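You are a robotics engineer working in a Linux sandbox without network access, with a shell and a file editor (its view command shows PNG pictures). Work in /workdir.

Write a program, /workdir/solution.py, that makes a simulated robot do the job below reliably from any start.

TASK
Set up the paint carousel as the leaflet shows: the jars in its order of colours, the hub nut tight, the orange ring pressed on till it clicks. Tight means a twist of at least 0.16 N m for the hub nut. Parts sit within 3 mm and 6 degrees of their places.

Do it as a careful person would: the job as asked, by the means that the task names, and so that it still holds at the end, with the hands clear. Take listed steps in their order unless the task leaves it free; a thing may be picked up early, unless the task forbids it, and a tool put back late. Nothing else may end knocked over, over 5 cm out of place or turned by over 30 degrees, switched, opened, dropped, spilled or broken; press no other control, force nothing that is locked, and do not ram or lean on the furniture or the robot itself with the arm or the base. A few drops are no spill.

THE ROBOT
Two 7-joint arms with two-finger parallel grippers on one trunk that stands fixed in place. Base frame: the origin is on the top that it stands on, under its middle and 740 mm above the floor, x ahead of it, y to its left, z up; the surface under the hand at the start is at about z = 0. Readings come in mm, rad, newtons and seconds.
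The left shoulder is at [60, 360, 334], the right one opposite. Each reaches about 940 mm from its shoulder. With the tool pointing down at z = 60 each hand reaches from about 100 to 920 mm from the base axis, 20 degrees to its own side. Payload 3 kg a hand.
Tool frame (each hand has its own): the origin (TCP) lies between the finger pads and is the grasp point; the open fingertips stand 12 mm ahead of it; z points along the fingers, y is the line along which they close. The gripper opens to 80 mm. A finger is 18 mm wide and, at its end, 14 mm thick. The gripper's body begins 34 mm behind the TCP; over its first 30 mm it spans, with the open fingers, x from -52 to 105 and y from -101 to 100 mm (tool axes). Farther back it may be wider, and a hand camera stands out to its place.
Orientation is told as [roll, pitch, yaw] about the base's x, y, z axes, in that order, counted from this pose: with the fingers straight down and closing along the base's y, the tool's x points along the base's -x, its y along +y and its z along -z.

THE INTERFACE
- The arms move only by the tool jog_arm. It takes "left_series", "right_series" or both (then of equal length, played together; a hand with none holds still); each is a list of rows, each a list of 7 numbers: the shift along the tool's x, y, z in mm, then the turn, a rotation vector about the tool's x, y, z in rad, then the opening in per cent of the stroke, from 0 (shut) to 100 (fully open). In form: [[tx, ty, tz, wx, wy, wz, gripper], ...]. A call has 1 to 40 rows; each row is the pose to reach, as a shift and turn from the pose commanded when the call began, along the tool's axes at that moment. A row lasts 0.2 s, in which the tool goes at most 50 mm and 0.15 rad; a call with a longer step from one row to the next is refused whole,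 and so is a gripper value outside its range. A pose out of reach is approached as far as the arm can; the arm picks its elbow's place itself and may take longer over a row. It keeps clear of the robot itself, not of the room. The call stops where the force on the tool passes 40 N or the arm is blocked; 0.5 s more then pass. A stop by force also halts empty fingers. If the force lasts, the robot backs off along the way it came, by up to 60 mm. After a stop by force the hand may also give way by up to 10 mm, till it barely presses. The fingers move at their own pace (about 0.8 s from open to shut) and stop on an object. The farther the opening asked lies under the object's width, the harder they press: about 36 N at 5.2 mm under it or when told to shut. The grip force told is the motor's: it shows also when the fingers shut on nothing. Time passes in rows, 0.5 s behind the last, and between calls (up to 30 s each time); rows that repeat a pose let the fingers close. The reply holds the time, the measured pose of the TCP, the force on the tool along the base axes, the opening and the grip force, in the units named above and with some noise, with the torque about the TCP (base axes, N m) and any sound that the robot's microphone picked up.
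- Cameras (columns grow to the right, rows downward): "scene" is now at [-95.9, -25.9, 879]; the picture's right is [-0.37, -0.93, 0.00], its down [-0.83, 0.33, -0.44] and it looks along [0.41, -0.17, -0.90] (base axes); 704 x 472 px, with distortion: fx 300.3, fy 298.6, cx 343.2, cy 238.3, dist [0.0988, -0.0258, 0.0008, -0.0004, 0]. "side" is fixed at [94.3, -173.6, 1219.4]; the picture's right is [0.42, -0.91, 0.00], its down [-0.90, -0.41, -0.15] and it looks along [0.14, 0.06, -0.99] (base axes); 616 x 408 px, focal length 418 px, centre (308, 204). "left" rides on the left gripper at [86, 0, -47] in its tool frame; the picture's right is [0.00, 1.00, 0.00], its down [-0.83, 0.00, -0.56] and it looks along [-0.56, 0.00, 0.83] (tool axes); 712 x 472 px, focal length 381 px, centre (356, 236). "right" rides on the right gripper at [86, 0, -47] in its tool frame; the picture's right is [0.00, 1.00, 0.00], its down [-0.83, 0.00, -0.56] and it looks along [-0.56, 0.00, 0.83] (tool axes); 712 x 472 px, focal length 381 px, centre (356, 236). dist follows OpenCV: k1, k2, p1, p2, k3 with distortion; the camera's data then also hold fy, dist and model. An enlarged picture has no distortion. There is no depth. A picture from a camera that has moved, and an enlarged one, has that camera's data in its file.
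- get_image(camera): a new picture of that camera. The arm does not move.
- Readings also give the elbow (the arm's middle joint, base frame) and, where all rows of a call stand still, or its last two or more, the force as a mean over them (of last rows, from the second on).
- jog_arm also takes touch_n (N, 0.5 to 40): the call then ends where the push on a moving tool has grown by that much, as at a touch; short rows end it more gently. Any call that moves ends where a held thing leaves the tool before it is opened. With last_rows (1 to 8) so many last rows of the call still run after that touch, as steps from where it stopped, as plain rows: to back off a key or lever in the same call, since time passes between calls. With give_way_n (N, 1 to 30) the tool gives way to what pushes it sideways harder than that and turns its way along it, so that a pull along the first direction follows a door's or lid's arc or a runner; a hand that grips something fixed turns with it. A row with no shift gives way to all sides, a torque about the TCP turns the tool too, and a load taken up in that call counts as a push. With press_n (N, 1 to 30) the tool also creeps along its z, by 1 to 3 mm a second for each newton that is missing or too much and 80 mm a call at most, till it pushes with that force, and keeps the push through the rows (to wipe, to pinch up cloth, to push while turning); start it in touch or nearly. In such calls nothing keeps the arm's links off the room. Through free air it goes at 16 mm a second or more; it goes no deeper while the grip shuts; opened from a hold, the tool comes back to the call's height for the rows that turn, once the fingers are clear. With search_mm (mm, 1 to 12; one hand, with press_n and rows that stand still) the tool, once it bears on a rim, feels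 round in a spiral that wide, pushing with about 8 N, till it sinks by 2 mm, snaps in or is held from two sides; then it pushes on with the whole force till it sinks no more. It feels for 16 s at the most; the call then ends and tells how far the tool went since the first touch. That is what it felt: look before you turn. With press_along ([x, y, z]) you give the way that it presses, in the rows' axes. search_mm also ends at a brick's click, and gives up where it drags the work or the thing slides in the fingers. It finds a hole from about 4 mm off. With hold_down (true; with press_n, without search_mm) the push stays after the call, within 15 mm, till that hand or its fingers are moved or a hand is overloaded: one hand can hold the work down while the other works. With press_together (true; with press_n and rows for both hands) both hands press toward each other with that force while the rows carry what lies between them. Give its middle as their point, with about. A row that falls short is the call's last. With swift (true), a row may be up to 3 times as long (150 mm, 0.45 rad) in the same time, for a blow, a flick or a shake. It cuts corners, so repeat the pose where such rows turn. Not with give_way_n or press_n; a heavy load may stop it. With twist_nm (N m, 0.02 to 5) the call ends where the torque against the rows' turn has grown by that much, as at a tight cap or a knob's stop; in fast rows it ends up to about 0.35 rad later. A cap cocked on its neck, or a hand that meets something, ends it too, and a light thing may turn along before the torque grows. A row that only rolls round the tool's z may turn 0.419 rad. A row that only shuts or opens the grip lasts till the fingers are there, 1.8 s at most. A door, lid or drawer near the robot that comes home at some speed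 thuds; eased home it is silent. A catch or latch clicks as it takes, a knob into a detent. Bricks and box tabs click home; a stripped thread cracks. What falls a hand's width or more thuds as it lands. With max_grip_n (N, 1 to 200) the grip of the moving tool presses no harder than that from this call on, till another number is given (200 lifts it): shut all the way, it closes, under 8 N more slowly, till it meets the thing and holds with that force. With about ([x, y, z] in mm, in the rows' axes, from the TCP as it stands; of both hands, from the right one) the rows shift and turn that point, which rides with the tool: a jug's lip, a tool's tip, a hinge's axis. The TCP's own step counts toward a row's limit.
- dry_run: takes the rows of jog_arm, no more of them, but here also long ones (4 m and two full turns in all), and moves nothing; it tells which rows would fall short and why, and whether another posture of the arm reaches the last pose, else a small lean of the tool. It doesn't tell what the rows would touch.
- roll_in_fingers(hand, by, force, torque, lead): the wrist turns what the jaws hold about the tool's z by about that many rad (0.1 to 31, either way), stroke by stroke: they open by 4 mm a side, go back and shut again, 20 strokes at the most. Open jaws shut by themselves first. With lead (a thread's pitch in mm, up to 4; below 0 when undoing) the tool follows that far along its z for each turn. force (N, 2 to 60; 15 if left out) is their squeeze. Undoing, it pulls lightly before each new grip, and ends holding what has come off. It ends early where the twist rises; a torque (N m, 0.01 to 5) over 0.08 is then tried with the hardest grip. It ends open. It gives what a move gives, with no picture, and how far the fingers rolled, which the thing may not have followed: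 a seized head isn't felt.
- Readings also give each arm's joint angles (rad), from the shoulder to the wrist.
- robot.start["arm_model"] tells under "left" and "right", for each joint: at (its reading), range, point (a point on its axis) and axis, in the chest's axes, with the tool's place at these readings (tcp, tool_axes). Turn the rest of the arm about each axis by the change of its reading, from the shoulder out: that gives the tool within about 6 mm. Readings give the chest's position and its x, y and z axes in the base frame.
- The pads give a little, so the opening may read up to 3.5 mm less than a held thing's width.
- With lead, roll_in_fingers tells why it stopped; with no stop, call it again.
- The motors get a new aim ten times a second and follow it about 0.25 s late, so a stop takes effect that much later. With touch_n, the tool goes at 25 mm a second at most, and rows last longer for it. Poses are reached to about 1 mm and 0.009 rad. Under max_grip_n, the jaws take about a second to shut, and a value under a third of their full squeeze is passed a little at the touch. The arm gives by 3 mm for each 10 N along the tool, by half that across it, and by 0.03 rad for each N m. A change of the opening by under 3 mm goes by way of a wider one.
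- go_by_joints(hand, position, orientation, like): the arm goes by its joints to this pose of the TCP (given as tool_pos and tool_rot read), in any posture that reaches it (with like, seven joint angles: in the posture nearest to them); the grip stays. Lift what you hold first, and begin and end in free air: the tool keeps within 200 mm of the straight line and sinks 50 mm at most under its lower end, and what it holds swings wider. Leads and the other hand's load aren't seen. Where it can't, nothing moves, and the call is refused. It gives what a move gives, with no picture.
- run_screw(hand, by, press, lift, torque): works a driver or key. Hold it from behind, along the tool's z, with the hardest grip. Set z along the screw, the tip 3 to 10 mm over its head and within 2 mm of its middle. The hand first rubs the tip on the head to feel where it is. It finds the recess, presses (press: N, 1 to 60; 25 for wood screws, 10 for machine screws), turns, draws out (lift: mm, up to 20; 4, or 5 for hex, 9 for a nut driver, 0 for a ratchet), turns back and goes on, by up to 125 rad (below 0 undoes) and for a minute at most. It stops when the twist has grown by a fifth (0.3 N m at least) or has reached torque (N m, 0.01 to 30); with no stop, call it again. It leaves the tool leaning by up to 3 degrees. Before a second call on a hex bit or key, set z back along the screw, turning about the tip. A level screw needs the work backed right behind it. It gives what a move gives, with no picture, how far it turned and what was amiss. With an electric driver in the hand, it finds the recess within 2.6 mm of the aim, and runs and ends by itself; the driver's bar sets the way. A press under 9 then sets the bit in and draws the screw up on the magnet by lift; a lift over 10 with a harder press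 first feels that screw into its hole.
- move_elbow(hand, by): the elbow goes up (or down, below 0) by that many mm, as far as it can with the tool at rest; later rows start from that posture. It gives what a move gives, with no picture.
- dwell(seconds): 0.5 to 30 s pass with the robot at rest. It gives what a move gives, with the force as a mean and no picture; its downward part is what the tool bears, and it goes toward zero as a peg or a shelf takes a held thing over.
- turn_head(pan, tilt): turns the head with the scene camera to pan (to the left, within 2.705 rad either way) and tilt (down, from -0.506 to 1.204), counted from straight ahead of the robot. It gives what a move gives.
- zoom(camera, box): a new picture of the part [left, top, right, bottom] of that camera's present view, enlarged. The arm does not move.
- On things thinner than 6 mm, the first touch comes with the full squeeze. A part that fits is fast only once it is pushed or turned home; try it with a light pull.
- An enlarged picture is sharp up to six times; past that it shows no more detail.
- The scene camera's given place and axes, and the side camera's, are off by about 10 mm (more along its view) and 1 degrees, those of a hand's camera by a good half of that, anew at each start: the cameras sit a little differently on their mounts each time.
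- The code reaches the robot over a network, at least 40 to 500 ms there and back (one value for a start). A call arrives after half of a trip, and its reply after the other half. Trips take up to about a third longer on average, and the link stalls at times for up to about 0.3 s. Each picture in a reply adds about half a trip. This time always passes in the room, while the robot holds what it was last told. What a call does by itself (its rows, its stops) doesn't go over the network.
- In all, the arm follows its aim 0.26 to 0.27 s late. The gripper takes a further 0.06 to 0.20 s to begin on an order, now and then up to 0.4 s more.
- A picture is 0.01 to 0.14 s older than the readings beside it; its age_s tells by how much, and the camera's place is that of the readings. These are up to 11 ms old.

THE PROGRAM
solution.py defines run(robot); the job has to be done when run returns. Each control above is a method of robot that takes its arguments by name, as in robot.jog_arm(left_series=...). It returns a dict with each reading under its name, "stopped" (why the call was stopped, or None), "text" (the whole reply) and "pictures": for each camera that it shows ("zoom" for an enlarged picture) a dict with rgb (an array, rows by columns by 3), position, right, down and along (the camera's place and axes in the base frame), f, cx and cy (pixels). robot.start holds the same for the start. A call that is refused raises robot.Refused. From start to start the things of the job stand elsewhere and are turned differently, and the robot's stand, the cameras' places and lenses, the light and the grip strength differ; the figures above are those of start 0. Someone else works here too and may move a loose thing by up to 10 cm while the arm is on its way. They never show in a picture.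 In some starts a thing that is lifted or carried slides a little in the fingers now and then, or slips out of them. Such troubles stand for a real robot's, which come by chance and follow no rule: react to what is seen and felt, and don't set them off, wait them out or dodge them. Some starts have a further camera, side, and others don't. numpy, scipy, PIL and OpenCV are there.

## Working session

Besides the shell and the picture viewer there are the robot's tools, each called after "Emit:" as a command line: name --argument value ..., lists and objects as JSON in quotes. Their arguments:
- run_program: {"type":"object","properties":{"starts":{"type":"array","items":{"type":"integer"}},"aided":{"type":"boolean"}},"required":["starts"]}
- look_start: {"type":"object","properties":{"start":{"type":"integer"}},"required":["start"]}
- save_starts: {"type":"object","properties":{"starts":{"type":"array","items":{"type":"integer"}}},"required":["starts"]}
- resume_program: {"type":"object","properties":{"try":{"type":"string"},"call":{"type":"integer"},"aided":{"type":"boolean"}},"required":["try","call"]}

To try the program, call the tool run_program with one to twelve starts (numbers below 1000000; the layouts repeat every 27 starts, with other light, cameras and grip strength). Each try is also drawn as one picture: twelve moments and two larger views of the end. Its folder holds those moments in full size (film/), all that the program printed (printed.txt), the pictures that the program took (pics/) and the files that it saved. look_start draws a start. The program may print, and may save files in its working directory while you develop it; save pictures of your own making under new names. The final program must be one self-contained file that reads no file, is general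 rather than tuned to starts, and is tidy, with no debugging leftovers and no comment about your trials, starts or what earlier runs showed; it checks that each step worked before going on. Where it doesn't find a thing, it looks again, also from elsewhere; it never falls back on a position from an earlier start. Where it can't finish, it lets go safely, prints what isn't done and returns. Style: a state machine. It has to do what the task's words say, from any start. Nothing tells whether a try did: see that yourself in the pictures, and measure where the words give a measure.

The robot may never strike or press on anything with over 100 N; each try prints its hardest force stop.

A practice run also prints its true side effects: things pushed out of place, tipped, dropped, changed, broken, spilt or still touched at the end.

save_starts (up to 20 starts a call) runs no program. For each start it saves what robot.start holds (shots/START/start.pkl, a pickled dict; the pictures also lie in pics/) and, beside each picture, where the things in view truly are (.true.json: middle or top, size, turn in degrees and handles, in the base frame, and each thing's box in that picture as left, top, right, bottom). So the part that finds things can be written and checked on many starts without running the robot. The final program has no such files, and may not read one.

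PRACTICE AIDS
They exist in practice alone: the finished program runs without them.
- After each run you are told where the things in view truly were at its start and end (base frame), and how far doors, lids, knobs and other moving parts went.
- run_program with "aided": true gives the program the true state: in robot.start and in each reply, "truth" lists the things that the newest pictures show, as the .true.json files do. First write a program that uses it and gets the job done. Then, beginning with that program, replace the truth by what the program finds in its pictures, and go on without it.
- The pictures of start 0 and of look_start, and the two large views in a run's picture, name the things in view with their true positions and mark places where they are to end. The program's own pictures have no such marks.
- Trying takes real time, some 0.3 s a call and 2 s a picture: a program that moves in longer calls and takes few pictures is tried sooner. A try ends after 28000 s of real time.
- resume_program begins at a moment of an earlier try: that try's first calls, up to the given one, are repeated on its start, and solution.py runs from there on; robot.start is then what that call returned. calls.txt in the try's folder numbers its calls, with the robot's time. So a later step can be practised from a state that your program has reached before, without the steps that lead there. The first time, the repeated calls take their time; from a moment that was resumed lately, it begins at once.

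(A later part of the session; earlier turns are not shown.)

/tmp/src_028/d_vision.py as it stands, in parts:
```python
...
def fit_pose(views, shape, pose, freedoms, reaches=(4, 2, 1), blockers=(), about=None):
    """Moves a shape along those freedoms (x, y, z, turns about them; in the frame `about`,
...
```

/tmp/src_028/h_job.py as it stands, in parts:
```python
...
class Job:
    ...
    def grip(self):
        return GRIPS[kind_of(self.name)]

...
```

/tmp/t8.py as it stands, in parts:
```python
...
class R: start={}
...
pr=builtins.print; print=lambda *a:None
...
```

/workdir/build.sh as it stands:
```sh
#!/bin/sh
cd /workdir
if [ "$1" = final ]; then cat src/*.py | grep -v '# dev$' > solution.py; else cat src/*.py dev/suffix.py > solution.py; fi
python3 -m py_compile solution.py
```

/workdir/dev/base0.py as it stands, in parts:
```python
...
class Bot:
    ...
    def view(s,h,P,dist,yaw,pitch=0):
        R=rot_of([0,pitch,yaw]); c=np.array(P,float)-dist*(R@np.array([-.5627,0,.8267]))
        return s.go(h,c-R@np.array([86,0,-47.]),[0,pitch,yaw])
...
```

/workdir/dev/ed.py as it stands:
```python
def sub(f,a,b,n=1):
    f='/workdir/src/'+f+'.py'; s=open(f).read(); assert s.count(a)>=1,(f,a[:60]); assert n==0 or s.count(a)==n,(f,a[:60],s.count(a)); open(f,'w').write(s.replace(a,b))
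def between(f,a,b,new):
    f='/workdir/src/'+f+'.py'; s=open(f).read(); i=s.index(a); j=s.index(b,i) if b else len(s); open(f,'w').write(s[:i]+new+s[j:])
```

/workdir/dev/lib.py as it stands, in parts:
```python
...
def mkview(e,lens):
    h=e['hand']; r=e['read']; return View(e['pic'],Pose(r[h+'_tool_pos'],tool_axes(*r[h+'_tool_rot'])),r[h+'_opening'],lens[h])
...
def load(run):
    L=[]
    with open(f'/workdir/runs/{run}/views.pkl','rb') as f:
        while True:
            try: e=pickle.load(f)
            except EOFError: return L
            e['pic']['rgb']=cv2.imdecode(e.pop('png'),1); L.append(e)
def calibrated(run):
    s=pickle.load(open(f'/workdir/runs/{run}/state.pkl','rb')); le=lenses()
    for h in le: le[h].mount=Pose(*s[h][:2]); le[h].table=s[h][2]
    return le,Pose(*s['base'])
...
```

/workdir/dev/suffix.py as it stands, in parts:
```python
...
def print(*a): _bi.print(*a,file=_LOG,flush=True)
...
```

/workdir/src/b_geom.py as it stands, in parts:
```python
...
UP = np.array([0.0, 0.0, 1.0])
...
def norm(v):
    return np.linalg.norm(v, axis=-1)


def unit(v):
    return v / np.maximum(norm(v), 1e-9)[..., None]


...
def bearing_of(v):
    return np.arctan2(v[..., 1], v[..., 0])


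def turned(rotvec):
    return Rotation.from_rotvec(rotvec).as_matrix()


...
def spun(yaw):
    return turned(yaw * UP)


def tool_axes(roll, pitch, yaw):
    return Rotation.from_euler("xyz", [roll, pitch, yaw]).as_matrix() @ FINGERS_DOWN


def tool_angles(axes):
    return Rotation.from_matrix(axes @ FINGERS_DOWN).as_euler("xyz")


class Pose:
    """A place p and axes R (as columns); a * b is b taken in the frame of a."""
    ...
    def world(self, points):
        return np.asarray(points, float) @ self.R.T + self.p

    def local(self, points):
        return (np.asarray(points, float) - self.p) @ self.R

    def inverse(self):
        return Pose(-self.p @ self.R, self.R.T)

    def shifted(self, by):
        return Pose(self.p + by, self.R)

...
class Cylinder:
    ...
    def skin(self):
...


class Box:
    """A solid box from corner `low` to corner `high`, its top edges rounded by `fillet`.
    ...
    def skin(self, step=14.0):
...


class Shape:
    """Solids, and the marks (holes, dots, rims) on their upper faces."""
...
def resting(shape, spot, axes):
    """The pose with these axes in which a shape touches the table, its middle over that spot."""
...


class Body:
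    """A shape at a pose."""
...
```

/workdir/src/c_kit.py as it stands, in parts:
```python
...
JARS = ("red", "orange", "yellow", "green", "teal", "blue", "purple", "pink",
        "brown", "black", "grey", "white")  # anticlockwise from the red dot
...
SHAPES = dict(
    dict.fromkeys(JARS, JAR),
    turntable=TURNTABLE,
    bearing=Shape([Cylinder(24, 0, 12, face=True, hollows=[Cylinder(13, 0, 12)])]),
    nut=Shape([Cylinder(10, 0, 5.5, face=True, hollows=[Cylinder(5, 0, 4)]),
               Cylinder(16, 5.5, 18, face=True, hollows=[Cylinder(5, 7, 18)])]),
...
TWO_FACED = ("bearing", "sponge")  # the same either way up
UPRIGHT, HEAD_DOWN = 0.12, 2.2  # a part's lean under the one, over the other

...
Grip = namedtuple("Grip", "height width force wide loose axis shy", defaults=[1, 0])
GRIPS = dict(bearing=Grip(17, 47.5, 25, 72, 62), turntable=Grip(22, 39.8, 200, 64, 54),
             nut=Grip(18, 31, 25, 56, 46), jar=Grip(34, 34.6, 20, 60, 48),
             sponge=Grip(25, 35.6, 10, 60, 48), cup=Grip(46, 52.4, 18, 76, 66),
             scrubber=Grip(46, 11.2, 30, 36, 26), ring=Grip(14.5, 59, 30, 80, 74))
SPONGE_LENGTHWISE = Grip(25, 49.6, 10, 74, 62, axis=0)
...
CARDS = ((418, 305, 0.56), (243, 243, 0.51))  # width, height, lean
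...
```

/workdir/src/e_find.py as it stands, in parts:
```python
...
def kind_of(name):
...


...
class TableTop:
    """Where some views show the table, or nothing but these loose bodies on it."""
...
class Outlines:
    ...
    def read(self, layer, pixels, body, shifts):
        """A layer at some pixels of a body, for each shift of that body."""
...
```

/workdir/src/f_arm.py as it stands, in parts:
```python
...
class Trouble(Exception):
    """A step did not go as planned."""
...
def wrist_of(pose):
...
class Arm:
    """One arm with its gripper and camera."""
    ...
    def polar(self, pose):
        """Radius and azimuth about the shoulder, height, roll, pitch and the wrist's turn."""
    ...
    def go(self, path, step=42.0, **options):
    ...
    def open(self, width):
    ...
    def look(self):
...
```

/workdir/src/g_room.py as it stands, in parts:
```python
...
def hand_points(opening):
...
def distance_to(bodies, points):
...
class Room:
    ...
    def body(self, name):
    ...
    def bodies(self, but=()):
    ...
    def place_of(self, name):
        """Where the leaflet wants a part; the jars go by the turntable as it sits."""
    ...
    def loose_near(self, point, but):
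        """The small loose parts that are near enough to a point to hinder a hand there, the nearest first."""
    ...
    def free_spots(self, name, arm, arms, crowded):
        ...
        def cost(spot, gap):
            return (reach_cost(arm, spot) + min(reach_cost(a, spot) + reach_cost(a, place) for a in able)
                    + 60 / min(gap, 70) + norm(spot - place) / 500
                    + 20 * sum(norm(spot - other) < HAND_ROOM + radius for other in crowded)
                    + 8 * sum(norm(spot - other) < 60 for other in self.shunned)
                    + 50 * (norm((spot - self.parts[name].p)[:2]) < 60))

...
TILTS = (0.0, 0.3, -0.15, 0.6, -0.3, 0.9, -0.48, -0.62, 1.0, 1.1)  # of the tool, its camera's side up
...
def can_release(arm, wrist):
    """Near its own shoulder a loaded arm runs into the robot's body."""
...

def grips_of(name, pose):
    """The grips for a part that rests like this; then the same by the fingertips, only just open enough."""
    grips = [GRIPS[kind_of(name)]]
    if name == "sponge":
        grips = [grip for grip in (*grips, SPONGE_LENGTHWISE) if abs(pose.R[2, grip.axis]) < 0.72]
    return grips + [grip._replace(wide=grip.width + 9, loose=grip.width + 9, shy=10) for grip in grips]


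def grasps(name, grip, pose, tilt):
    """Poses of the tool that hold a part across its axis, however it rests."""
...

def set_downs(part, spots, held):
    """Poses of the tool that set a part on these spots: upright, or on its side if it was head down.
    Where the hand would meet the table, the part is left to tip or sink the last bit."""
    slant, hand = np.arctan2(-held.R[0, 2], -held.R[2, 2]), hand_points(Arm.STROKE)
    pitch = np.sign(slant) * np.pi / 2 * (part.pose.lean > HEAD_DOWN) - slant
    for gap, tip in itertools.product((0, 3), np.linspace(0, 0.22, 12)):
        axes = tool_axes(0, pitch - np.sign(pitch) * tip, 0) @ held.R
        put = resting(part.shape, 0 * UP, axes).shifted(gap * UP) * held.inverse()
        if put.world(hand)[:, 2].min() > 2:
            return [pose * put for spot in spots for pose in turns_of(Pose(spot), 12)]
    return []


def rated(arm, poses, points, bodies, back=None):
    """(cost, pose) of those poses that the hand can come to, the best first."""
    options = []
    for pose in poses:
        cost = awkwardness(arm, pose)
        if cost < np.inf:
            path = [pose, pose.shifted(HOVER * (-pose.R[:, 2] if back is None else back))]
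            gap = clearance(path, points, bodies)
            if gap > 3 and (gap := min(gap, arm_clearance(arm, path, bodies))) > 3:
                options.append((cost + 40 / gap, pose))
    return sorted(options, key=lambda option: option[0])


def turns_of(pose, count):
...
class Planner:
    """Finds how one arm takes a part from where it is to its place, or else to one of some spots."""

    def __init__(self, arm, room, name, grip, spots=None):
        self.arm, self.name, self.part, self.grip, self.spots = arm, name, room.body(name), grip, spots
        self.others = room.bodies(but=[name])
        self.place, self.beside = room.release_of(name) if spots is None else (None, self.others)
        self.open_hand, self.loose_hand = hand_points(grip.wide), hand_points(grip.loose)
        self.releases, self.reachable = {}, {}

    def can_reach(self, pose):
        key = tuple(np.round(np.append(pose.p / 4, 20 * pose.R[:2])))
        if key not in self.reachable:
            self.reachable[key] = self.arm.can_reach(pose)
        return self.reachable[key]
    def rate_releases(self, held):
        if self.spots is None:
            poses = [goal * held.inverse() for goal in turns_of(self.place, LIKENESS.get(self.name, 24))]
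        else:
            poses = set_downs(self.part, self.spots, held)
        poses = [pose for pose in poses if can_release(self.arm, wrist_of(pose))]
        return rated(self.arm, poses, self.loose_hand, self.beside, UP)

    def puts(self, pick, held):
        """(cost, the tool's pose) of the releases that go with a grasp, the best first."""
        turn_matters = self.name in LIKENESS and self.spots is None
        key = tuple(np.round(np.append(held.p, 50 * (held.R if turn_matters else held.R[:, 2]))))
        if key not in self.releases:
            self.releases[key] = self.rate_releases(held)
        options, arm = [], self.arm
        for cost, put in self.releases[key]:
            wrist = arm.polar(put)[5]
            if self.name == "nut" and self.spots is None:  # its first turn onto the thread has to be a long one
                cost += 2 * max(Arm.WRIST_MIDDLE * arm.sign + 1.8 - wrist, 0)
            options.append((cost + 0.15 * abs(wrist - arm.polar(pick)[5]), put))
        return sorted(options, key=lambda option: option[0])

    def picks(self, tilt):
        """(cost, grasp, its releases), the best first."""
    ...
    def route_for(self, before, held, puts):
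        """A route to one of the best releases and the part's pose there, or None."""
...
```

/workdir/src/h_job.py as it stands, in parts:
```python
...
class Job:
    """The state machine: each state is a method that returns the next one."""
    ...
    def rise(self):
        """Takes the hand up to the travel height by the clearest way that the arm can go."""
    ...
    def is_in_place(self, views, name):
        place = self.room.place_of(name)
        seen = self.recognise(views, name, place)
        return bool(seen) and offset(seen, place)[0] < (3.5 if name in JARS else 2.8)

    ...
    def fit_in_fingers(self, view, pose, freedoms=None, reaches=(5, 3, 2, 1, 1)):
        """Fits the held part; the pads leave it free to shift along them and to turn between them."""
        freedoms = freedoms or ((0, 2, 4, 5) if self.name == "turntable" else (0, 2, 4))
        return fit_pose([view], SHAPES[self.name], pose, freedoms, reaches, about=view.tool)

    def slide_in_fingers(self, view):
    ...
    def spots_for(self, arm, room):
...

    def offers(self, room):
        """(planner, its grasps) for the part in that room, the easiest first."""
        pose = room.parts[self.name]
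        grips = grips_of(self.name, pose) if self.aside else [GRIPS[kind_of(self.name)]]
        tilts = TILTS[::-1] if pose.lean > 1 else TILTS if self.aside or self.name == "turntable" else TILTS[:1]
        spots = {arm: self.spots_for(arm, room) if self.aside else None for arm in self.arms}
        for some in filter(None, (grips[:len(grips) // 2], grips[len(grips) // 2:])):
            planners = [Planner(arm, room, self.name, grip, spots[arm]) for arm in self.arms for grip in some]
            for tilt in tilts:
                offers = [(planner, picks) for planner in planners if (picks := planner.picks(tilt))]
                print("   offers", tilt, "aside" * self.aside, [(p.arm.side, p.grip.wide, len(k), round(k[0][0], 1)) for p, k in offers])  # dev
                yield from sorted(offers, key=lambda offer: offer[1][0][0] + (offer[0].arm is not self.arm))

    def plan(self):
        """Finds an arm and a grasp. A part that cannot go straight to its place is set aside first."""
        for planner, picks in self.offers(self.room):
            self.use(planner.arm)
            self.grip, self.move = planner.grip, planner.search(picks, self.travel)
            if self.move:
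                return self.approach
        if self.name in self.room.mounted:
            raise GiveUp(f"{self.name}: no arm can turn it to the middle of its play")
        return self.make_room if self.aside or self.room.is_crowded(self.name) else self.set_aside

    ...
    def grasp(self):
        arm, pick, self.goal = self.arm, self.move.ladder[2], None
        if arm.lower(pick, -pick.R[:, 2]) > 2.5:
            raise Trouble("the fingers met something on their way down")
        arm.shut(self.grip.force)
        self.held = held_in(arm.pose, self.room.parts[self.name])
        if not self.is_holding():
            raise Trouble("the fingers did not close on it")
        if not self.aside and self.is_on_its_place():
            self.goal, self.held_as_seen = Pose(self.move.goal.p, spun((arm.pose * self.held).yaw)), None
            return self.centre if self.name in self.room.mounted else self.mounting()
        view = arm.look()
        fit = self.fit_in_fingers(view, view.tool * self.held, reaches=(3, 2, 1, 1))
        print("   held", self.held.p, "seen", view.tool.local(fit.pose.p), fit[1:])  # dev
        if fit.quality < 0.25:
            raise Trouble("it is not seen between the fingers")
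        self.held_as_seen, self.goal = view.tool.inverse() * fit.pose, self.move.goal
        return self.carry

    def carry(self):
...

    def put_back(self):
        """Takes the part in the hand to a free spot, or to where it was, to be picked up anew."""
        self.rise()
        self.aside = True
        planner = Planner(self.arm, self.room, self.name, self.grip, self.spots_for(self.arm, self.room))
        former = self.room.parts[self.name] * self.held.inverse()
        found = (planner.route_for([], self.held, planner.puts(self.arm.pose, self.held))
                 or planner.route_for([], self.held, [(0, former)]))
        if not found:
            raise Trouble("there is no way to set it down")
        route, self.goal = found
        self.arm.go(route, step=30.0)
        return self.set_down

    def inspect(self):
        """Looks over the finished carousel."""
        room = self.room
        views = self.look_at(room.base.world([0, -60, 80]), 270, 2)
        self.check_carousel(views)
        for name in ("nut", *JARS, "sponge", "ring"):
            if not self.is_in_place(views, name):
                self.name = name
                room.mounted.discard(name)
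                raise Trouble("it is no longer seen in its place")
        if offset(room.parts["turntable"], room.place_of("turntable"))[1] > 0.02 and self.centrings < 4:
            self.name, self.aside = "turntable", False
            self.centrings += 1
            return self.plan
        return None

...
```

View /workdir/v/a.png

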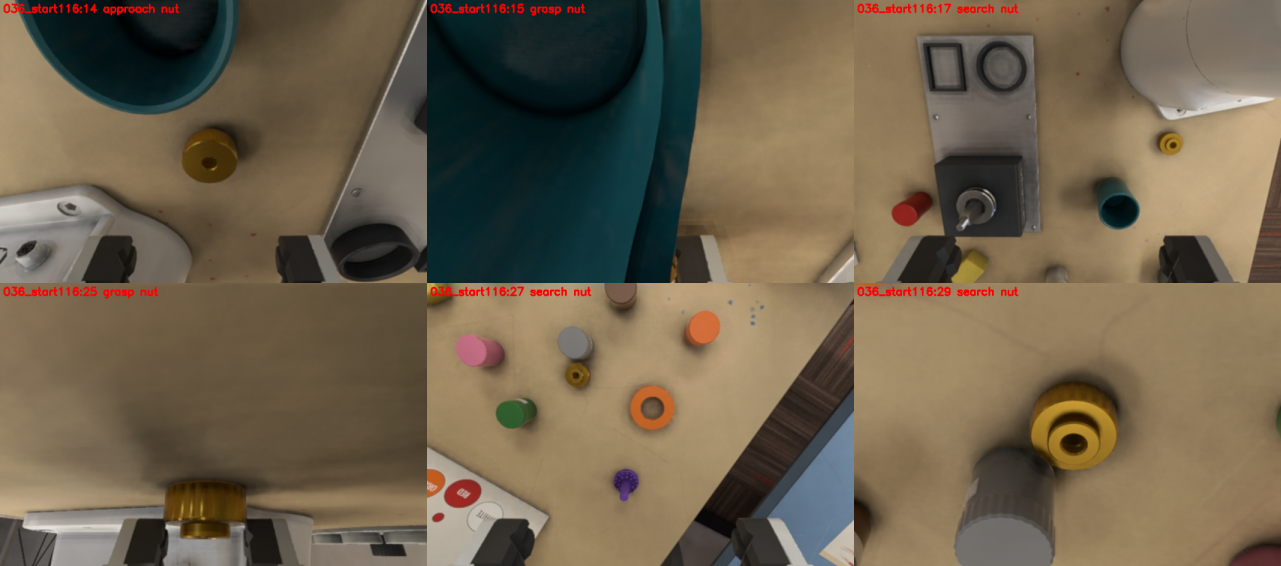

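```bash
cd /workdir && sed -n '72,94p;535,549p;1040,1100p' runs/036_start110/log.txt | cut -c1-230 | grep -v 'aside \[\]' | grep -v '    dry' | grep -v 'recognise [^s]'; echo; sed -n '70,84p' runs/036_start111/log.txt | cut -c1-230; cat runs/03[36]*/log.txt | grep '^   held' | python3 -c "
import sys,re,numpy as np
D=[]
for l in sys.stdin:
    v=list(map(float,re.findall(r'-?\d+\.?\d*',l))); D.append((np.hypot(v[3]-v[0],v[5]-v[2]),v[6],v[7]))
D=np.array(D); print(len(D),np.percentile(D[:,0],[50,90,95,99]).round(1),np.percentile(D[:,1],[1,5,50]).round(2),np.percentile(D[:,2],[1,5,50])); print(D[D[:,0]>3].round(2))"
```

```text
   offers -0.3 aside [('right', 60, 6, 8.9)]
    60 124.2 jog l 4  [367.8, -8.9, 184.8] [-0.001, 0.005, -2.091] F [-0.2, 0.8, 0.6] Mz 0.02 o 62.1 q3 -0.152
    61 130.6 go_ l 0  [301.0, 779.7, 409.9] [0.003, 0.0, 1.047] F [-0.1, 0.1, 0.2] Mz -0.03 o 62.1 q3 1.065
   offers 0.9 aside [('left', 60, 2, 13.4), ('right', 60, 2, 15.9)]
    71 138.9 go_ l 0  [176.5, 232.5, 184.9] [0.0, 0.899, -0.787] F [0.0, 0.8, 0.5] Mz 0.0 o 62.1 q3 -0.014
APPROACH pink real 131
    74 140.6 jog l 4  [174.3, 233.1, 71.9] [0.0, 0.899, -0.787] F [-0.3, -0.3, -0.2] Mz 0.02 o 59.9 q3 0.002
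    pic 14 left ('TRUE', [142.0, 266.0, 21.0], 104.0, 0, 'in tool', [-11.1, 0.4, 67.8])
GRASP pink real 132
    76 143.0 jog l 5 {'touch_n': 4} [158.9, 250.0, 54.1] [0.0, 0.9, -0.786] F [-0.2, 0.0, -0.4] Mz 0.02 o 59.9 q3 0.003
    77 144.6 jog l 5 {'touch_n': 4} [147.3, 260.5, 41.1] [0.0, 0.9, -0.786] F [-0.6, -0.1, 0.4] Mz -0.02 o 59.9 q3 0.01
    78 146.5 jog l 7 {'touch_n': 4} [143.8, 265.6, 36.1] [0.0, 0.9, -0.786] F [0.2, 0.0, 0.1] Mz -0.01 o 59.9 q3 0.009 left hand out of reach, approached as far as the arm can: row 6 (row 6: the arm would meet the robot's body; sh
  TROUBLE the fingers met something on their way down
pink: the fingers met something on their way down
RECOVER pink real 135
    416 699.0 jog l 3  [324.2, -86.1, 184.2] [-0.001, -0.002, -0.791] F [0.1, 0.3, -0.6] Mz 0.01 o 48.0 q3 -0.01
    417 705.5 go_ l 0  [300.6, 780.3, 409.9] [0.002, -0.004, 1.049] F [-0.1, 0.3, 0.4] Mz 0.02 o 48.0 q3 1.065
    REFUSED go_by_joints it found no way there; nothing moved
    422 711.3 go_ r 0  [506.5, -250.1, 409.6] [0.007, -0.006, 0.244] F [0.4, -0.6, 0.7] Mz -0.01 o 48.0 q3 0.009
    423 715.3 go_ r 0  [506.8, -249.9, 409.7] [-0.002, -0.004, 2.634] F [0.5, 0.2, -0.8] Mz 0.06 o 48.0 q3 -0.035
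    REFUSED go_by_joints it found no way there; nothing moved
    425 724.0 jog r 39  [506.6, -250.2, 410.7] [0.0, 0.002, 2.402] F [0.7, -0.2, -0.7] Mz 0.0 o 48.0 q3 0.0
    426 728.5 jog r 19  [91.5, 97.3, 188.7] [0.005, -0.003, -2.386] F [0.3, -0.5, -0.8] Mz -0.03 o 48.0 q3 0.592 right hand out of reach, approached as far as the arm can: row 18 (row 18: the arm would meet the robot's body; short
  TROUBLE the right arm fell short of its aim
green: the right arm fell short of its aim
RECOVER green real 565
CHOOSE ring real 933
INSPECT ring real 933
    778 1255.4 jog l 4  [336.0, -185.8, 185.0] [0.002, -0.005, 1.829] F [0.1, 0.4, -0.5] Mz 0.01 o 73.6 q3 0.742
    779 1259.9 go_ l 0  [369.6, -68.2, 268.4] [-0.002, 0.351, -1.572] F [0.7, 0.1, 0.4] Mz -0.01 o 73.6 q3 -0.014
    780 1261.0 jog l 1  [369.6, -68.2, 268.3] [-0.002, 0.351, -1.572] F [0.6, -0.6, 0.6] Mz 0.01 o 79.4 q3 -0.014
    pic 117 left
    783 1264.0 go_ l 0  [371.7, -69.6, 268.0] [0.003, 0.351, 3.138] F [0.9, 0.3, 0.0] Mz 0.01 o 79.4 q3 0.049
    pic 118 left
   carousel -0.76 deg q 0.62 n 2399
   recognise sponge [ 407.57 -182.81    5.  ] [-2.43  1.84  0.  ] 0.020 q 0.77 n 136 [-0.01  0.01 -0.56] 0.57343096
  TROUBLE it is no longer seen in its place
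sponge: it is no longer seen in its place
RECOVER sponge real 941
    785 1266.8 jog l 1  [371.7, -69.6, 267.9] [0.003, 0.349, 3.14] F [0.3, -0.2, -0.6] Mz 0.01 o 79.4 q3 0.049
SEARCH sponge real 942
    787 1268.8 go_ l 0  [424.0, -176.2, 264.3] [0.0, 0.349, -2.616] F [-0.2, -0.9, -1.0] Mz -0.01 o 79.4 q3 -0.218
    pic 119 left
    790 1273.7 go_ l 0  [395.8, -192.4, 263.9] [0.003, 0.349, 0.53] F [-0.1, 0.8, 1.1] Mz -0.03 o 79.4 q3 0.202
    pic 120 left
   recognise sponge [ 408.73 -183.34    5.  ] [-1.27  1.31  0.  ] 0.004 q 0.74 n 136 [ 0.1   0.   -0.56] 0.14018834
    793 1278.0 go_ l 0  [410.6, -127.0, 181.6] [0.0, 0.0, -1.571] F [-0.1, -0.4, 0.1] Mz 0.02 o 79.4 q3 0.014
    pic 121 left
    pic 122 left
    797 1281.7 go_ l 0  [352.4, -184.3, 181.9] [0.003, -0.002, 0.004] F [0.8, -1.1, 0.2] Mz 0.0 o 79.4 q3 -0.066
    pic 123 left
    pic 124 left
    801 1287.5 go_ l 0  [467.5, -184.8, 182.0] [-0.003, 0.002, -3.138] F [0.3, -0.2, -0.1] Mz 0.0 o 79.4 q3 0.049
    pic 125 left
    pic 126 left
   recognise sponge [ 407.46 -183.68    5.  ] [-2.54  0.96  0.  ] 0.014 q 0.57 n 204 [ 0.1   0.01 -0.57] 0.18279237
CHOOSE sponge real 959
INSPECT sponge real 959
    805 1291.8 go_ l 0  [369.8, -67.6, 268.4] [0.0, 0.351, -1.571] F [0.3, -0.4, -0.6] Mz -0.01 o 79.4 q3 -0.08
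    pic 127 left
    808 1294.8 go_ l 0  [371.5, -69.4, 268.4] [0.0, 0.349, 3.14] F [0.3, 0.2, -0.1] Mz -0.01 o 79.4 q3 -0.01
    pic 128 left
   carousel -0.80 deg q 0.62 n 2404

PLAN nut real 120
   offers 0.0 aside [('left', 56, 16, 4.3), ('right', 56, 16, 8.6)]
    66 123.0 jog l 4  [370.3, -110.4, 185.0] [0.002, 0.002, -1.829] F [-0.3, -0.1, 0.3] Mz 0.02 o 62.8 q3 -0.145
    67 125.0 go_ l 0  [217.7, -171.3, 185.0] [0.0, -0.002, -2.095] F [0.0, 0.4, 0.9] Mz 0.03 o 62.8 q3 0.019
APPROACH nut real 126
    70 127.6 jog l 4  [214.7, -172.3, 81.7] [0.0, -0.002, -2.095] F [-0.5, 0.3, 0.0] Mz -0.01 o 56.3 q3 -0.005
    pic 14 left
   recognise nut [ 216.56 -171.97    0.  ] [-0.21 -0.55  0.  ] 0.000 q 0.76 n 87 [-0.59  0.17 -0.91] 0.067396544
GRASP nut real 128
    72 130.1 jog l 5 {'touch_n': 4} [217.9, -171.6, 46.3] [0.0, -0.002, -2.095] F [-0.1, 0.4, 0.5] Mz 0.02 o 56.3 q3 0.0
    73 131.8 jog l 5 {'touch_n': 4} [216.2, -171.0, 31.3] [-0.002, 0.007, -2.094] F [0.5, 0.0, 0.3] Mz -0.02 o 56.3 q3 -0.003
    74 134.0 jog l 8 {'touch_n': 4} [216.8, -172.3, 17.8] [0.0, 0.0, -2.095] F [0.0, 0.0, -0.2] Mz 0.04 o 56.3 q3 0.005
    75 136.5 jog l 2 {'max_grip_n': 25} [216.8, -172.2, 17.6] [0.0, 0.0, -2.095] F [-0.6, 0.4, 0.2] Mz -0.01 o 0.0 q3 0.005
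  TROUBLE the fingers did not close on it
nut: the fingers did not close on it
167 [1.3 3.5 4.2 5.9] [0.4  0.48 0.66] [ 32.28  60.3  101.  ]
[[  3.71   0.78  36.  ]
 [  4.72   0.73  63.  ]
 [  3.82   0.62 100.  ]
 [  3.84   0.61  97.  ]
 [  3.8    0.91  66.  ]
 [  5.18   0.71 107.  ]
 [  3.17   0.75  76.  ]
 [  3.31   0.72 103.  ]
 [  5.49   1.    21.  ]
 [  4.89   0.89  66.  ]
 [  3.37   0.59  96.  ]
 [  3.49   0.58  97.  ]
 [  5.93   0.71  70.  ]
 [  3.01   0.51 109.  ]
 [  5.97   0.58  72.  ]
 [  4.11   0.72  64.  ]
 [  3.15   0.5  106.  ]
 [  4.21   0.78  58.  ]
 [  4.19   0.86  57.  ]
 [  3.44   0.13  83.  ]
 [  4.13   0.81  54.  ]
 [  7.15   0.67  61.  ]
 [  5.16   0.63  27.  ]]
```

```bash
cd /workdir && cat src/d_vision.py | sed -n '95,202p'
```

```text
        return values.reshape(pixels.shape[:-1] + layer.shape[2:])

    def shows(self, points, blockers=()):
        """Which points lie in the picture with nothing known in front of them."""
        pixels = self.project(points)
        seen = ((pixels > 4) & (pixels < self.size - 5)).all(1)
        for body in [self.fingers, *blockers]:
            seen &= ~body.hides(points, self.camera.p)
        return seen

    def find_edges(self, points, tangents, reach, layer=None):
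        """The nearest strong edge within `reach` pixels across each point of a curve:
        its pixel, its normal and whether there is one."""
        pixels = self.project(points)
        along = unit(self.project(points + 0.1 * tangents) - pixels)
        normals = along[:, ::-1] * [1, -1]
        offsets = np.arange(-reach - 1, reach + 1.01, 0.5)
        line = pixels[:, None] + offsets[:, None] * normals[:, None]
        layer = self.image if layer is None else 100 * layer
        profile = sum(self.read(layer, line + k * along[:, None]) for k in (-1.5, 0, 1.5)) / 3
        slope = norm((profile[:, 2:] - profile[:, :-2]).reshape(len(points), len(offsets) - 2, -1))
        offsets = offsets[1:-1]
        best = np.clip((slope * np.exp(-0.5 * (offsets / reach) ** 2)).argmax(1), 1, len(offsets) - 2)
        before, peak, after = (slope[np.arange(len(points)), best + k] for k in (-1, 0, 1))
        shift = 0.5 * (before - after) / np.minimum(before - 2 * peak + after, -1e-6)
        found = (peak >= before) & (peak >= after) & (peak > 4)
        return pixels + (offsets[best] + 0.5 * np.clip(shift, -1, 1))[:, None] * normals, normals, found


Fit = namedtuple("Fit", "pose quality count")
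SLIDE, SLIDE_AND_SPIN, IN_SPACE = (0, 1), (0, 1, 5), (0, 1, 2, 3, 4)


def nudged(pose, change, about):
    """The pose shifted by change[:3] and turned by change[3:] / 50 in the frame `about`."""
    turn = turned(about.R @ change[3:] / 50)
    return Pose(about.p + about.R @ change[:3] + turn @ (pose.p - about.p), turn @ pose.R)


def gather_edges(view, shape, pose, reach, blockers=(), layer=None):
    """Matches a shape's edges with the picture's; also tells how many were looked for."""
    points, tangents = shape.edges(pose.local(view.camera.p))
    seen = view.shows(pose.world(points), blockers)
    if seen.sum() < 8:
        return None
    points, scale = points[seen], view.scale(pose.world(points[seen].mean(0)))
    pixels, normals, found = view.find_edges(pose.world(points), tangents[seen] @ pose.R.T,
                                             max(2.0, reach / scale), layer)
    return view, points[found], pixels[found], normals[found], scale, len(points)


def edge_gaps(matches, pose):
    return np.concatenate([((view.project(pose.world(points)) - pixels) * normals).sum(1) * scale
                           for view, points, pixels, normals, scale, _ in matches])


def softened(gaps, scale):
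    """The gaps with the wild ones made harmless to a least-squares fit."""
    return np.sign(gaps) * scale * np.sqrt(np.log1p((gaps / scale) ** 2))


def edge_quality(matches, pose):
    limits = np.concatenate([np.full(len(m[1]), 0.45 + 0.6 * m[4]) for m in matches])
    count = sum(m[5] for m in matches)
    return Fit(pose, (np.abs(edge_gaps(matches, pose)) < limits).sum() / count, count)


def fit_pose(views, shape, pose, freedoms, reaches=(4, 2, 1), blockers=(), about=None):
    """Moves a shape along those freedoms (x, y, z, turns about them; in the frame `about`,
    else level at its middle) until its edges lie on the pictures' edges."""
    select = np.eye(6)[list(freedoms)]
    for reach in reaches:
        matches = [m for m in (gather_edges(v, shape, pose, reach, blockers) for v in views) if m]
        if not matches:
            return Fit(pose, 0.0, 0)
        frame, start = about or Pose(Body(shape, pose).middle), pose

        def gaps(x):
            return np.append(softened(edge_gaps(matches, nudged(start, x @ select, frame)), reach / 4), 0.05 * x)

        x = least_squares(gaps, np.zeros(len(select)), max_nfev=8).x
        pose = nudged(start, x @ select, frame)
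    return edge_quality(matches, pose)


def fit_mount(views, lens, base, blockers=()):
    """Fits a camera's mount and the base's pose together to that camera's pictures of the base."""
    plate = Shape([BASE.solids[0]])
    stages = [(plate, reach) for reach in (22, 14, 8)] + [(BASE, reach) for reach in (4, 3, 2, 1.5, 1, 1)]
    mount, spin = np.zeros(6), np.eye(6)[list(SLIDE_AND_SPIN)]
    for shape, reach in stages:
        start = base
        hiding = [Body(Shape(BASE.solids[1:]), base), *blockers] if shape is plate else blockers
        matches = [gather_edges(v, shape, base, reach, hiding, v.table if shape is plate else None)
                   for v in views]
        matches = [m for m in matches if m]
        if not matches:
            return Fit(base, 0.0, 0)

        def gaps(x):
            lens.mount = Pose(x[:3], turned(x[3:6] / 500))
            pose = nudged(start, x[6:] @ spin, Pose(start.p))
            return np.append(softened(edge_gaps(matches, pose), reach / 4), reach * x[:6] / MOUNT_PLAY)

        x = least_squares(gaps, np.append(mount, [0, 0, 0]), max_nfev=12).x
        gaps(x)
        mount, base = x[:6], nudged(start, x[6:] @ spin, Pose(start.p))
    return edge_quality(matches, base)
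```

```bash
cd /workdir && cat > /tmp/e.py <<'E'
exec(open('dev/ed.py').read())
sub('h_job','''        view = arm.look()
        fit = self.fit_in_fingers(view, view.tool * self.held, reaches=(3, 2, 1, 1))
        print("   held", self.held.p, "seen", view.tool.local(fit.pose.p), fit[1:])  # dev
        if fit.quality < 0.25:
            raise Trouble("it is not seen between the fingers")
        self.held_as_seen, self.goal = view.tool.inverse() * fit.pose, self.move.goal
        return self.carry
''','''        view = arm.look()
        fit = self.fit_in_fingers(view, view.tool * self.held, reaches=(3, 2, 1, 1))
        print("   held", self.held.p, "seen", view.tool.local(fit.pose.p), fit[1:])  # dev
        is_seen = fit.quality > 0.3 and fit.count > 30  # a neighbour may stand before the camera
        self.held_as_seen, self.goal = view.tool.inverse() * fit.pose if is_seen else self.held, self.move.goal
        return self.carry
''')
sub('h_job','''        return fit_pose([view], SHAPES[self.name], pose, freedoms, reaches, about=view.tool)
''','''        neighbours = [self.room.body(name) for name in self.room.loose_near(pose.p, but=[self.name])]
        return fit_pose([view], SHAPES[self.name], pose, freedoms, reaches, neighbours, view.tool)
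''')
sub('h_job','(3.5 if name in JARS else 2.8)','(3.5 if name in (*JARS, "sponge") else 2.8)')
between('h_job','    def offers(self, room):','    def plan(self):','''    def offers(self, room):
        """(planner, its grasps) for the part in that room, the easiest first."""
        pose = room.parts[self.name]
        grips = grips_of(self.name, pose) if self.aside else [GRIPS[kind_of(self.name)]]
        tiers = [tier for tier in (grips[:len(grips) // 2], grips[len(grips) // 2:]) if tier]
        spots = {arm: self.spots_for(arm, room) if self.aside else None for arm in self.arms}
        for lean, tier in itertools.product(leans_after(pose), tiers):
            planners = [Planner(arm, room, self.name, grip, spots[arm], lean) for arm in self.arms for grip in tier]
            tilts = TILTS[::-1] if pose.lean - lean > 1 else TILTS
            for tilt in tilts if self.aside or self.name == "turntable" else [0.0]:
                offers = [(planner, picks) for planner in planners if (picks := planner.picks(tilt))]
                print("   offers", tilt, "aside" * self.aside, lean or "", [(p.arm.side, p.grip.wide, len(k), round(k[0][0], 1)) for p, k in offers])  # dev
                yield from sorted(offers, key=lambda offer: offer[1][0][0] + (offer[0].arm is not self.arm))

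''')
between('h_job','    def put_back(self):','    def inspect(self):','''    def put_back(self):
        """Takes the part in the hand to a free spot, or to where it was, to be picked up anew."""
        self.rise()
        self.aside = True
        arm, pose, spots = self.arm, self.room.parts[self.name], self.spots_for(self.arm, self.room)
        planners = [Planner(arm, self.room, self.name, self.grip, spots, lean) for lean in leans_after(pose)]
        puts = [planner.puts(arm.pose, self.held) for planner in planners] + [[(0, pose * self.held.inverse())]]
        found = next(filter(None, (planners[0].route_for([], self.held, some) for some in puts)), None)
        if not found:
            raise Trouble("there is no way to set it down")
        route, self.goal = found
        arm.go(route, step=30.0)
        return self.set_down

''')
between('g_room','def set_downs(part','def rated(','''def leans_after(pose):
    """How a part may rest once it is set aside: a quarter turn nearer to upright, or else as it does now."""
    return (np.pi / 2, np.pi) if pose.lean > HEAD_DOWN else (0.0, np.pi / 2) if pose.lean > 1 else (0.0,)


def set_downs(shape, lean, spots, held):
    """Poses of the tool that set a part on these spots with that lean.
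    Where the hand would meet the table, the part is left to tip or sink the last bit."""
    slant, hand = np.arctan2(-held.R[0, 2], -held.R[2, 2]), hand_points(Arm.STROKE)
    pitch = np.sign(slant) * lean - slant
    for gap, tip in itertools.product((0, 3), np.linspace(0, 0.22, 12)):
        axes = tool_axes(0, pitch - np.sign(pitch) * tip, 0) @ held.R
        put = resting(shape, 0 * UP, axes).shifted(gap * UP) * held.inverse()
        if put.world(hand)[:, 2].min() > 2:
            return [pose * put for spot in spots for pose in turns_of(Pose(spot), 12)]
    return []


''')
sub('g_room','''    """Finds how one arm takes a part from where it is to its place, or else to one of some spots."""

    def __init__(self, arm, room, name, grip, spots=None):
        self.arm, self.name, self.part, self.grip, self.spots = arm, name, room.body(name), grip, spots
        self.others = room.bodies(but=[name])
''','''    """Finds how one arm takes a part from where it is to its place, or else to rest on one of some spots."""

    def __init__(self, arm, room, name, grip, spots, lean):
        self.arm, self.name, self.grip, self.spots, self.lean = arm, name, grip, spots, lean
        self.part, self.others = room.body(name), room.bodies(but=[name])
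''')
sub('g_room','''            poses = set_downs(self.part, self.spots, held)
        poses = [pose for pose in poses if can_release(self.arm, wrist_of(pose))]
        return rated(self.arm, poses, self.loose_hand, self.beside, UP)
''','''            poses = set_downs(self.part.shape, self.lean, self.spots, held)
        poses = [pose for pose in poses if can_release(self.arm, wrist_of(pose))]
        options = rated(self.arm, poses, self.loose_hand, self.beside, UP)
        return [(cost + self.righting_cost(put * held), put) for cost, put in options]

    def righting_cost(self, pose):
        """How hard it will be to stand the part up, if it is laid on its side like this."""
        if not 1 < self.lean < HEAD_DOWN:
            return 0.0
        from_its_head = [pick for tilt in (-0.48, 0.9) for pick in grasps(self.name, self.grip, pose, tilt)
                         if pick.R[:, 2] @ pose.R[:, 2] < 0]
        costs = [cost for cost, _ in rated(self.arm, from_its_head, self.open_hand, self.others)]
        return np.mean((costs + [30, 30])[:2])
''')
sub('g_room','''            options.append((cost + 0.15 * abs(wrist - arm.polar(pick)[5]), put))''','''            options.append((cost + 0.15 * abs(wrist - arm.polar(pick)[5]) + norm(put.p - pick.p) / 400, put))''')
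sub('g_room','''+ 60 / min(gap, 70) + norm(spot - place) / 500
''','''+ 60 / min(gap, 70) + (norm(spot - place) + norm(spot - self.parts[name].p)) / 500
''')
E
python3 /tmp/e.py && ./build.sh && cat > /tmp/t41.py <<'E'
exec(open('/tmp/t8.py').read().split('for s in map')[0])
rng=np.random.default_rng(int(sys.argv[1]))
for s in (35,27,31):
    run=f'026_start{s}'; le,base=calibrated(run); P=pickle.load(open(f'runs/{run}/parts.pkl','rb')); V=[mkview(e,le) for e in load(run)[:4]]
    j=Job(R); j.views=V; room=j.room; room.base=base
    room.cards=[Body(Shape([Box((0,-w/2,0),(2,w/2,h))],bulk=[Box((0,-w/2,-60),(140,w/2,h))]),Pose(*c)) for c,(w,h,l) in zip(P.pop('cards'),CARDS)]
    room.parts={n:Pose(*v) for n,v in P.items()}; room.top=TableTop(V,[room.body(n) for n in room.parts])
    for n in ('bearing','turntable'): room.parts[n]=room.place_of(n); room.mounted.add(n)
    for n,lean in (('nut',np.pi),('nut',np.pi/2),('scrubber',1.88),('cup',np.pi/2),('red',np.pi/2),('sponge',np.pi/2),('ring',np.pi)):
        keep=dict(room.parts); room.shunned=[]; j.asides.clear()
        while 1:
            p=np.array([rng.uniform(150,520),rng.uniform(-560,450),0])
            if distance_to(room.bodies(but=[n]),p+10*UP)>55 and norm(p-base.p)>140: break
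        room.parts[n]=resting(SHAPES[n],p,spun(rng.uniform(0,6.3))@turned([0,lean,0])); out=[]; t=time.time()
        try:
          while room.parts[n].lean>UPRIGHT:
            j.name=n; j.hemmed_in={}; st=j.set_aside
            while st!=j.approach: st=st()
            pl,pick,g=j.move; b=Body(SHAPES[j.name],g); L=pl.lean
            ax=g.R if L==0 and g.lean<.01 else spun(bearing_of(g.R[:,2]))@turned([0,1.88 if j.name=='scrubber' and L else L,0])
            room.parts[j.name]=resting(b.shape,b.middle,ax); out.append('%s %s t%.2f o%d c%.0f L%.1f->%d,%d'%(j.name[:3],pl.arm.side[0],tool_angles(pick.R)[1],pl.grip.wide,pl.c,L,*g.p[:2]))
        except (GiveUp,Trouble) as e: out.append(str(e))
        pr(s,n,'%.1f'%lean,p[:2].round(),'%.0fs'%(time.time()-t),' | '.join(out[:6])); room.parts=keep
E
(python3 /tmp/t41.py 1 > /tmp/o1 2>&1 &  python3 /tmp/t41.py 2 > /tmp/o2 2>&1; wait); cat /tmp/o1 /tmp/o2
```

```text
35 nut 3.1 [339. 400.] 4s nut l t-0.48 o56 c20 L1.6->404,392 | nut l t-0.48 o56 c10 L0.0->521,400
35 nut 1.6 [160. 201.] 4s nut r t0.30 o56 c15 L1.6->420,-451 | nut r t-0.48 o56 c8 L0.0->420,-558
35 scrubber 1.9 [330. 431.] 1s scr l t-0.48 o36 c12 L0.0->421,400
35 cup 1.6 [ 489. -520.] 1s cup r t1.00 o76 c14 L0.0->460,-300
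35 red 1.6 [ 320. -497.] 1s red r t0.90 o60 c14 L0.0->519,99
35 sponge 1.6 [173. 274.] 5s no arm can get at it
35 ring 3.1 [ 297. -554.] 9s rin r t-0.48 o80 c45 L1.6->460,-307 | rin l t0.00 o80 c21 L1.6->400,373 | rin l t1.10 o80 c9 L0.0->579,380
27 nut 3.1 [ 306. -453.] 2s nut r t-0.48 o56 c13 L1.6->444,-512 | nut r t-0.48 o56 c8 L0.0->361,-520
27 nut 1.6 [ 245. -486.] 5s nut r t0.00 o56 c14 L1.6->372,-475 | nut r t-0.48 o56 c8 L0.0->400,-598
27 scrubber 1.9 [ 286. -449.] 1s scr l t-0.30 o36 c18 L0.0->522,343
27 cup 1.6 [179. -67.] 8s no arm can get at it
27 red 1.6 [199. -49.] 9s bro l t0.00 o60 c5 L0.0->400,160 | red l t-0.48 o60 c17 L1.6->529,381 | red l t-0.48 o60 c9 L0.0->460,400
27 sponge 1.6 [259. 216.] 1s spo r t-0.48 o60 c30 L0.0->240,239
27 ring 3.1 [205. 415.] 2s rin l t-0.48 o80 c22 L1.6->526,343 | rin l t1.00 o80 c12 L0.0->480,280
31 nut 3.1 [196. 181.] 3s nut r t-0.48 o56 c18 L1.6->424,-287 | nut r t-0.48 o56 c8 L0.0->420,-221
31 nut 1.6 [ 295. -326.] 0s nut r t-0.48 o56 c10 L0.0->400,-298
31 scrubber 1.9 [ 343. -248.] 1s scr r t-0.48 o36 c14 L0.0->420,-301
31 cup 1.6 [ 498. -357.] 0s cup r t-0.48 o76 c9 L0.0->440,-300
31 red 1.6 [ 431. -197.] 1s red r t-0.48 o60 c11 L0.0->400,-300
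31 sponge 1.6 [ 336. -543.] 0s spo r t-0.48 o60 c13 L0.0->380,-480
31 ring 3.1 [227. 354.] 2s rin l t-0.48 o80 c25 L1.6->336,586 | rin l t-0.48 o80 c9 L0.0->400,581
35 nut 3.1 [ 451. -467.] 3s nut r t-0.48 o56 c12 L1.6->424,-552 | nut r t-0.48 o56 c8 L0.0->420,-618
35 nut 1.6 [ 170. -282.] 2s no arm can get at it
35 scrubber 1.9 [480. 223.] 1s scr l t-0.48 o36 c11 L0.0->481,360
35 cup 1.6 [ 407. -452.] 1s cup r t-0.48 o76 c14 L0.0->460,-300
35 red 1.6 [ 469. -117.] 5s no arm can get at it
35 sponge 1.6 [ 230. -458.] 1s spo r t1.00 o60 c15 L0.0->460,-300
35 ring 3.1 [292. 423.] 4s rin l t-0.48 o80 c17 L1.6->403,386 | rin l t-0.48 o80 c12 L0.0->580,380
27 nut 3.1 [ 192. -540.] 2s nut r t-0.48 o56 c13 L1.6->424,-532 | nut r t-0.48 o56 c8 L0.0->361,-520
27 nut 1.6 [336. 387.] 7s nut l t0.00 o56 c13 L1.6->451,400 | nut l t-0.48 o56 c10 L0.0->540,401
27 scrubber 1.9 [337. 414.] 1s scr l t-0.48 o36 c10 L0.0->441,400
27 cup 1.6 [ 166. -261.] 3s no arm can get at it
27 red 1.6 [ 440. -547.] 1s red r t-0.48 o60 c16 L0.0->260,260
27 sponge 1.6 [ 191. -502.] 1s spo r t1.00 o60 c11 L0.0->300,319
27 ring 3.1 [256. 359.] 3s rin l t-0.48 o80 c20 L1.6->526,343 | rin l t1.00 o80 c12 L0.0->480,280
31 nut 3.1 [ 444. -507.] 4s nut r t-0.48 o56 c12 L1.6->460,-431 | nut r t-0.48 o56 c8 L0.0->400,-398
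31 nut 1.6 [ 377. -473.] 1s nut r t-0.48 o56 c10 L0.0->440,-421
31 scrubber 1.9 [ 508. -516.] 1s scr r t-0.48 o36 c10 L0.0->421,-460
31 cup 1.6 [221.  -6.] 3s no arm can get at it
31 red 1.6 [ 189. -557.] 1s red r t-0.48 o60 c11 L0.0->400,-380
31 sponge 1.6 [ 398. -353.] 1s spo r t1.00 o60 c8 L0.0->440,-300
31 ring 3.1 [ 499. -313.] 3s rin r t-0.48 o80 c12 L1.6->400,-393 | rin r t1.10 o80 c8 L0.0->440,-439
```

```bash
cd /workdir && cat > /tmp/e.py <<'E'
exec(open('dev/ed.py').read())
between('h_job','    def offers(self, room):','    def plan(self):','''    def offers(self, room):
        """(planner, its grasps) for the part in that room, the easiest first.
        A part that has fallen over is righted on the way, or else moved as it lies."""
        pose = room.parts[self.name]
        spots = {arm: self.spots_for(arm, room) if self.aside else None for arm in self.arms}
        for righting in (True, False) if pose.lean > FALLEN else (True,):
            tilts = TILTS[::-1] if righting and pose.lean > FALLEN else TILTS
            for grips in grips_of(self.name, pose, righting) if self.aside else [[GRIPS[kind_of(self.name)]]]:
                planners = [Planner(arm, room, self.name, grip, spots[arm], righting)
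                            for arm in self.arms for grip in grips]
                for tilt in tilts if self.aside or self.name == "turntable" else [0.0]:
                    offers = [(planner, picks) for planner in planners if (picks := planner.picks(tilt))]
                    if offers: print("   offers", tilt, "aside" * self.aside, righting, [(p.arm.side, p.grip.wide, len(k), round(k[0][0], 1)) for p, k in offers])  # dev
                    yield from sorted(offers, key=lambda offer: offer[1][0][0] + (offer[0].arm is not self.arm))

''')
sub('h_job','''        planners = [Planner(arm, self.room, self.name, self.grip, spots, lean) for lean in leans_after(pose)]
        puts = [planner.puts(arm.pose, self.held) for planner in planners] + [[(0, pose * self.held.inverse())]]
        found = next(filter(None, (planners[0].route_for([], self.held, some) for some in puts)), None)
''','''        planner = Planner(arm, self.room, self.name, self.grip, spots, righting=False)
        found = (planner.route_for([], self.held, planner.puts(arm.pose, self.held))
                 or planner.route_for([], self.held, [(0, pose * self.held.inverse())]))
''')
sub('c_kit','''UPRIGHT, HEAD_DOWN = 0.12, 2.2  # a part's lean under the one, over the other''','''UPRIGHT, FALLEN, HEAD_DOWN = 0.12, 1.0, 2.2  # a part's lean under the first, over the others''')
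between('g_room','def grips_of(','def rated(','''def grips_of(name, pose, righting=True):
    """The grips for a part that rests like this, and the same by the fingertips, only just open enough."""
    grips, length = [GRIPS[kind_of(name)]], SHAPES[name].height
    if name == "sponge":
        grips = [grip for grip in (*grips, SPONGE_LENGTHWISE) if abs(pose.R[2, grip.axis]) < 0.72]
    if not righting and name != "scrubber" and abs(pose.R[2, 2]) < 0.35:  # by its two ends
        grips.append(Grip(length / 2, length, grips[0].force, length + 20, length + 14, axis=2))
    return grips, [grip._replace(wide=grip.width + 9, loose=grip.width + 9, shy=10) for grip in grips]


def grasps(name, grip, pose, tilt):
    """Poses of the tool that hold a part with that grip, however it rests."""
    height, levels = SHAPES[name].height, Body(SHAPES[name], pose).skin()[:, 2]
    along = height - grip.height if pose.lean > HEAD_DOWN else min(grip.height, height + 5 * pose.R[2, 2])
    point = pose.world(along * UP)
    point[2] = max(levels.max() - 8 if grip.axis == 2 else point[2], 2.5 + 12 * np.cos(tilt) + 9 * abs(np.sin(tilt)))
    if name == "sponge" or grip.axis == 2:
        yaw, count = bearing_of(pose.R[:, grip.axis]) - np.pi / 2, 2
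    else:
        yaw, count = (bearing_of(pose.R[:, 2]), 2) if np.sin(pose.lean) > UPRIGHT else (pose.yaw, 24)
    lifts = (0, 5) if 2 < levels.min() and point[2] < levels.min() + 22 else (0,)
    turns = [tool_axes(0, tilt, yaw + k * 2 * np.pi / count) for k in range(count)]
    return [Pose(point + lift * UP - grip.shy * abs(np.sin(tilt)) * axes[:, 2], axes) for lift in lifts for axes in turns]


def held_in(tool, pose):
    """A part's pose in the tool's frame, once the fingers have centred and squared it."""
    held, across = tool.inverse() * pose, np.array([1, 0, 1])
    if abs(held.R[1, 2]) > 0.7:
        return held
    squaring = turned(np.cross(held.R[:, 2], unit(held.R[:, 2] * across)))
    return Pose(squaring @ held.p * across, squaring @ held.R)


def set_downs(part, spots, held, righting):
    """Poses of the tool that set a part on these spots: as it lay or, with `righting`, upright (on its side
    if it was head down). Where the hand would meet the table, the part is left to tip or sink the last bit."""
    up, hand = held.R @ (UP if righting else part.pose.R[2]), hand_points(Arm.STROKE)
    slant = np.arctan2(-up[0], -up[2])
    pitch = np.sign(slant) * np.pi / 2 * (righting and part.pose.lean > HEAD_DOWN) - slant
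    for gap, tip in itertools.product((0, 3), np.linspace(0, 0.22, 12)):
        axes = tool_axes(0, pitch - np.sign(pitch) * tip, 0) @ held.R
        put = resting(part.shape, 0 * UP, axes).shifted(gap * UP) * held.inverse()
        if put.world(hand)[:, 2].min() > 2:
            return [pose * put for spot in spots for pose in turns_of(Pose(spot), 12)]
    return []


''')
sub('g_room','''    def __init__(self, arm, room, name, grip, spots, lean):
        self.arm, self.name, self.grip, self.spots, self.lean = arm, name, grip, spots, lean
''','''    def __init__(self, arm, room, name, grip, spots, righting):
        self.arm, self.name, self.grip, self.spots, self.righting = arm, name, grip, spots, righting
''')
sub('g_room','set_downs(self.part.shape, self.lean, self.spots, held)','set_downs(self.part, self.spots, held, self.righting)')
between('g_room','    def righting_cost(','    def puts(','''    def righting_cost(self, pose):
        """How hard it will be to stand the part up, if this pose leaves it on its side."""
        if not FALLEN < pose.lean < HEAD_DOWN:
            return 0.0
        grip = grips_of(self.name, pose)[0][0]
        from_its_head = [pick for tilt in (-0.48, 0.9) for pick in grasps(self.name, grip, pose, tilt)
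                         if pick.R[:, 2] @ pose.R[:, 2] < 0]
        costs = [cost for cost, _ in rated(self.arm, from_its_head, self.open_hand, self.others)]
        return np.mean((costs + [30, 30])[:2])

''')
E
python3 /tmp/e.py && ./build.sh && sed -i 's/L=pl.lean/L=0 if g.lean<1 else np.pi\/2 if g.lean<2.2 else np.pi/' /tmp/t41.py && (python3 /tmp/t41.py 1 > /tmp/o1 2>&1 &  python3 /tmp/t41.py 2 > /tmp/o2 2>&1; wait); cat /tmp/o1 /tmp/o2 | grep -E 'no arm|Error|\|.*\||o62|o38|o46|line'
```

```text
35 nut 1.6 [160. 201.] 3s nut r t0.00 o38 c12 L1.6->424,-452 | nut r t-0.48 o56 c8 L0.0->341,-560
35 sponge 1.6 [173. 274.] 3s spo r t-0.15 o46 c18 L1.6->460,-287 | spo r t1.00 o60 c18 L0.0->439,240
35 ring 3.1 [ 297. -554.] 12s rin r t-0.48 o80 c45 L1.6->460,-307 | rin l t0.00 o34 c13 L1.6->400,373 | rin l t1.10 o80 c9 L0.0->579,380
27 nut 1.6 [ 245. -486.] 6s nut r t0.00 o38 c14 L1.6->415,-547 | nut r t-0.48 o56 c9 L0.0->480,-521
27 red 1.6 [199. -49.] 9s bro l t0.00 o60 c5 L0.0->400,160 | red l t-0.48 o60 c17 L1.6->529,381 | red l t-0.48 o60 c9 L0.0->460,400
35 nut 1.6 [ 170. -282.] 3s no arm can get at it
35 red 1.6 [ 469. -117.] 4s red l t0.30 o62 c20 L1.6->580,299 | red l t-0.48 o60 c11 L0.0->580,360
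27 nut 1.6 [336. 387.] 8s nut l t0.00 o38 c12 L1.6->451,400 | nut l t-0.48 o56 c10 L0.0->540,401
27 cup 1.6 [ 166. -261.] 3s no arm can get at it
```

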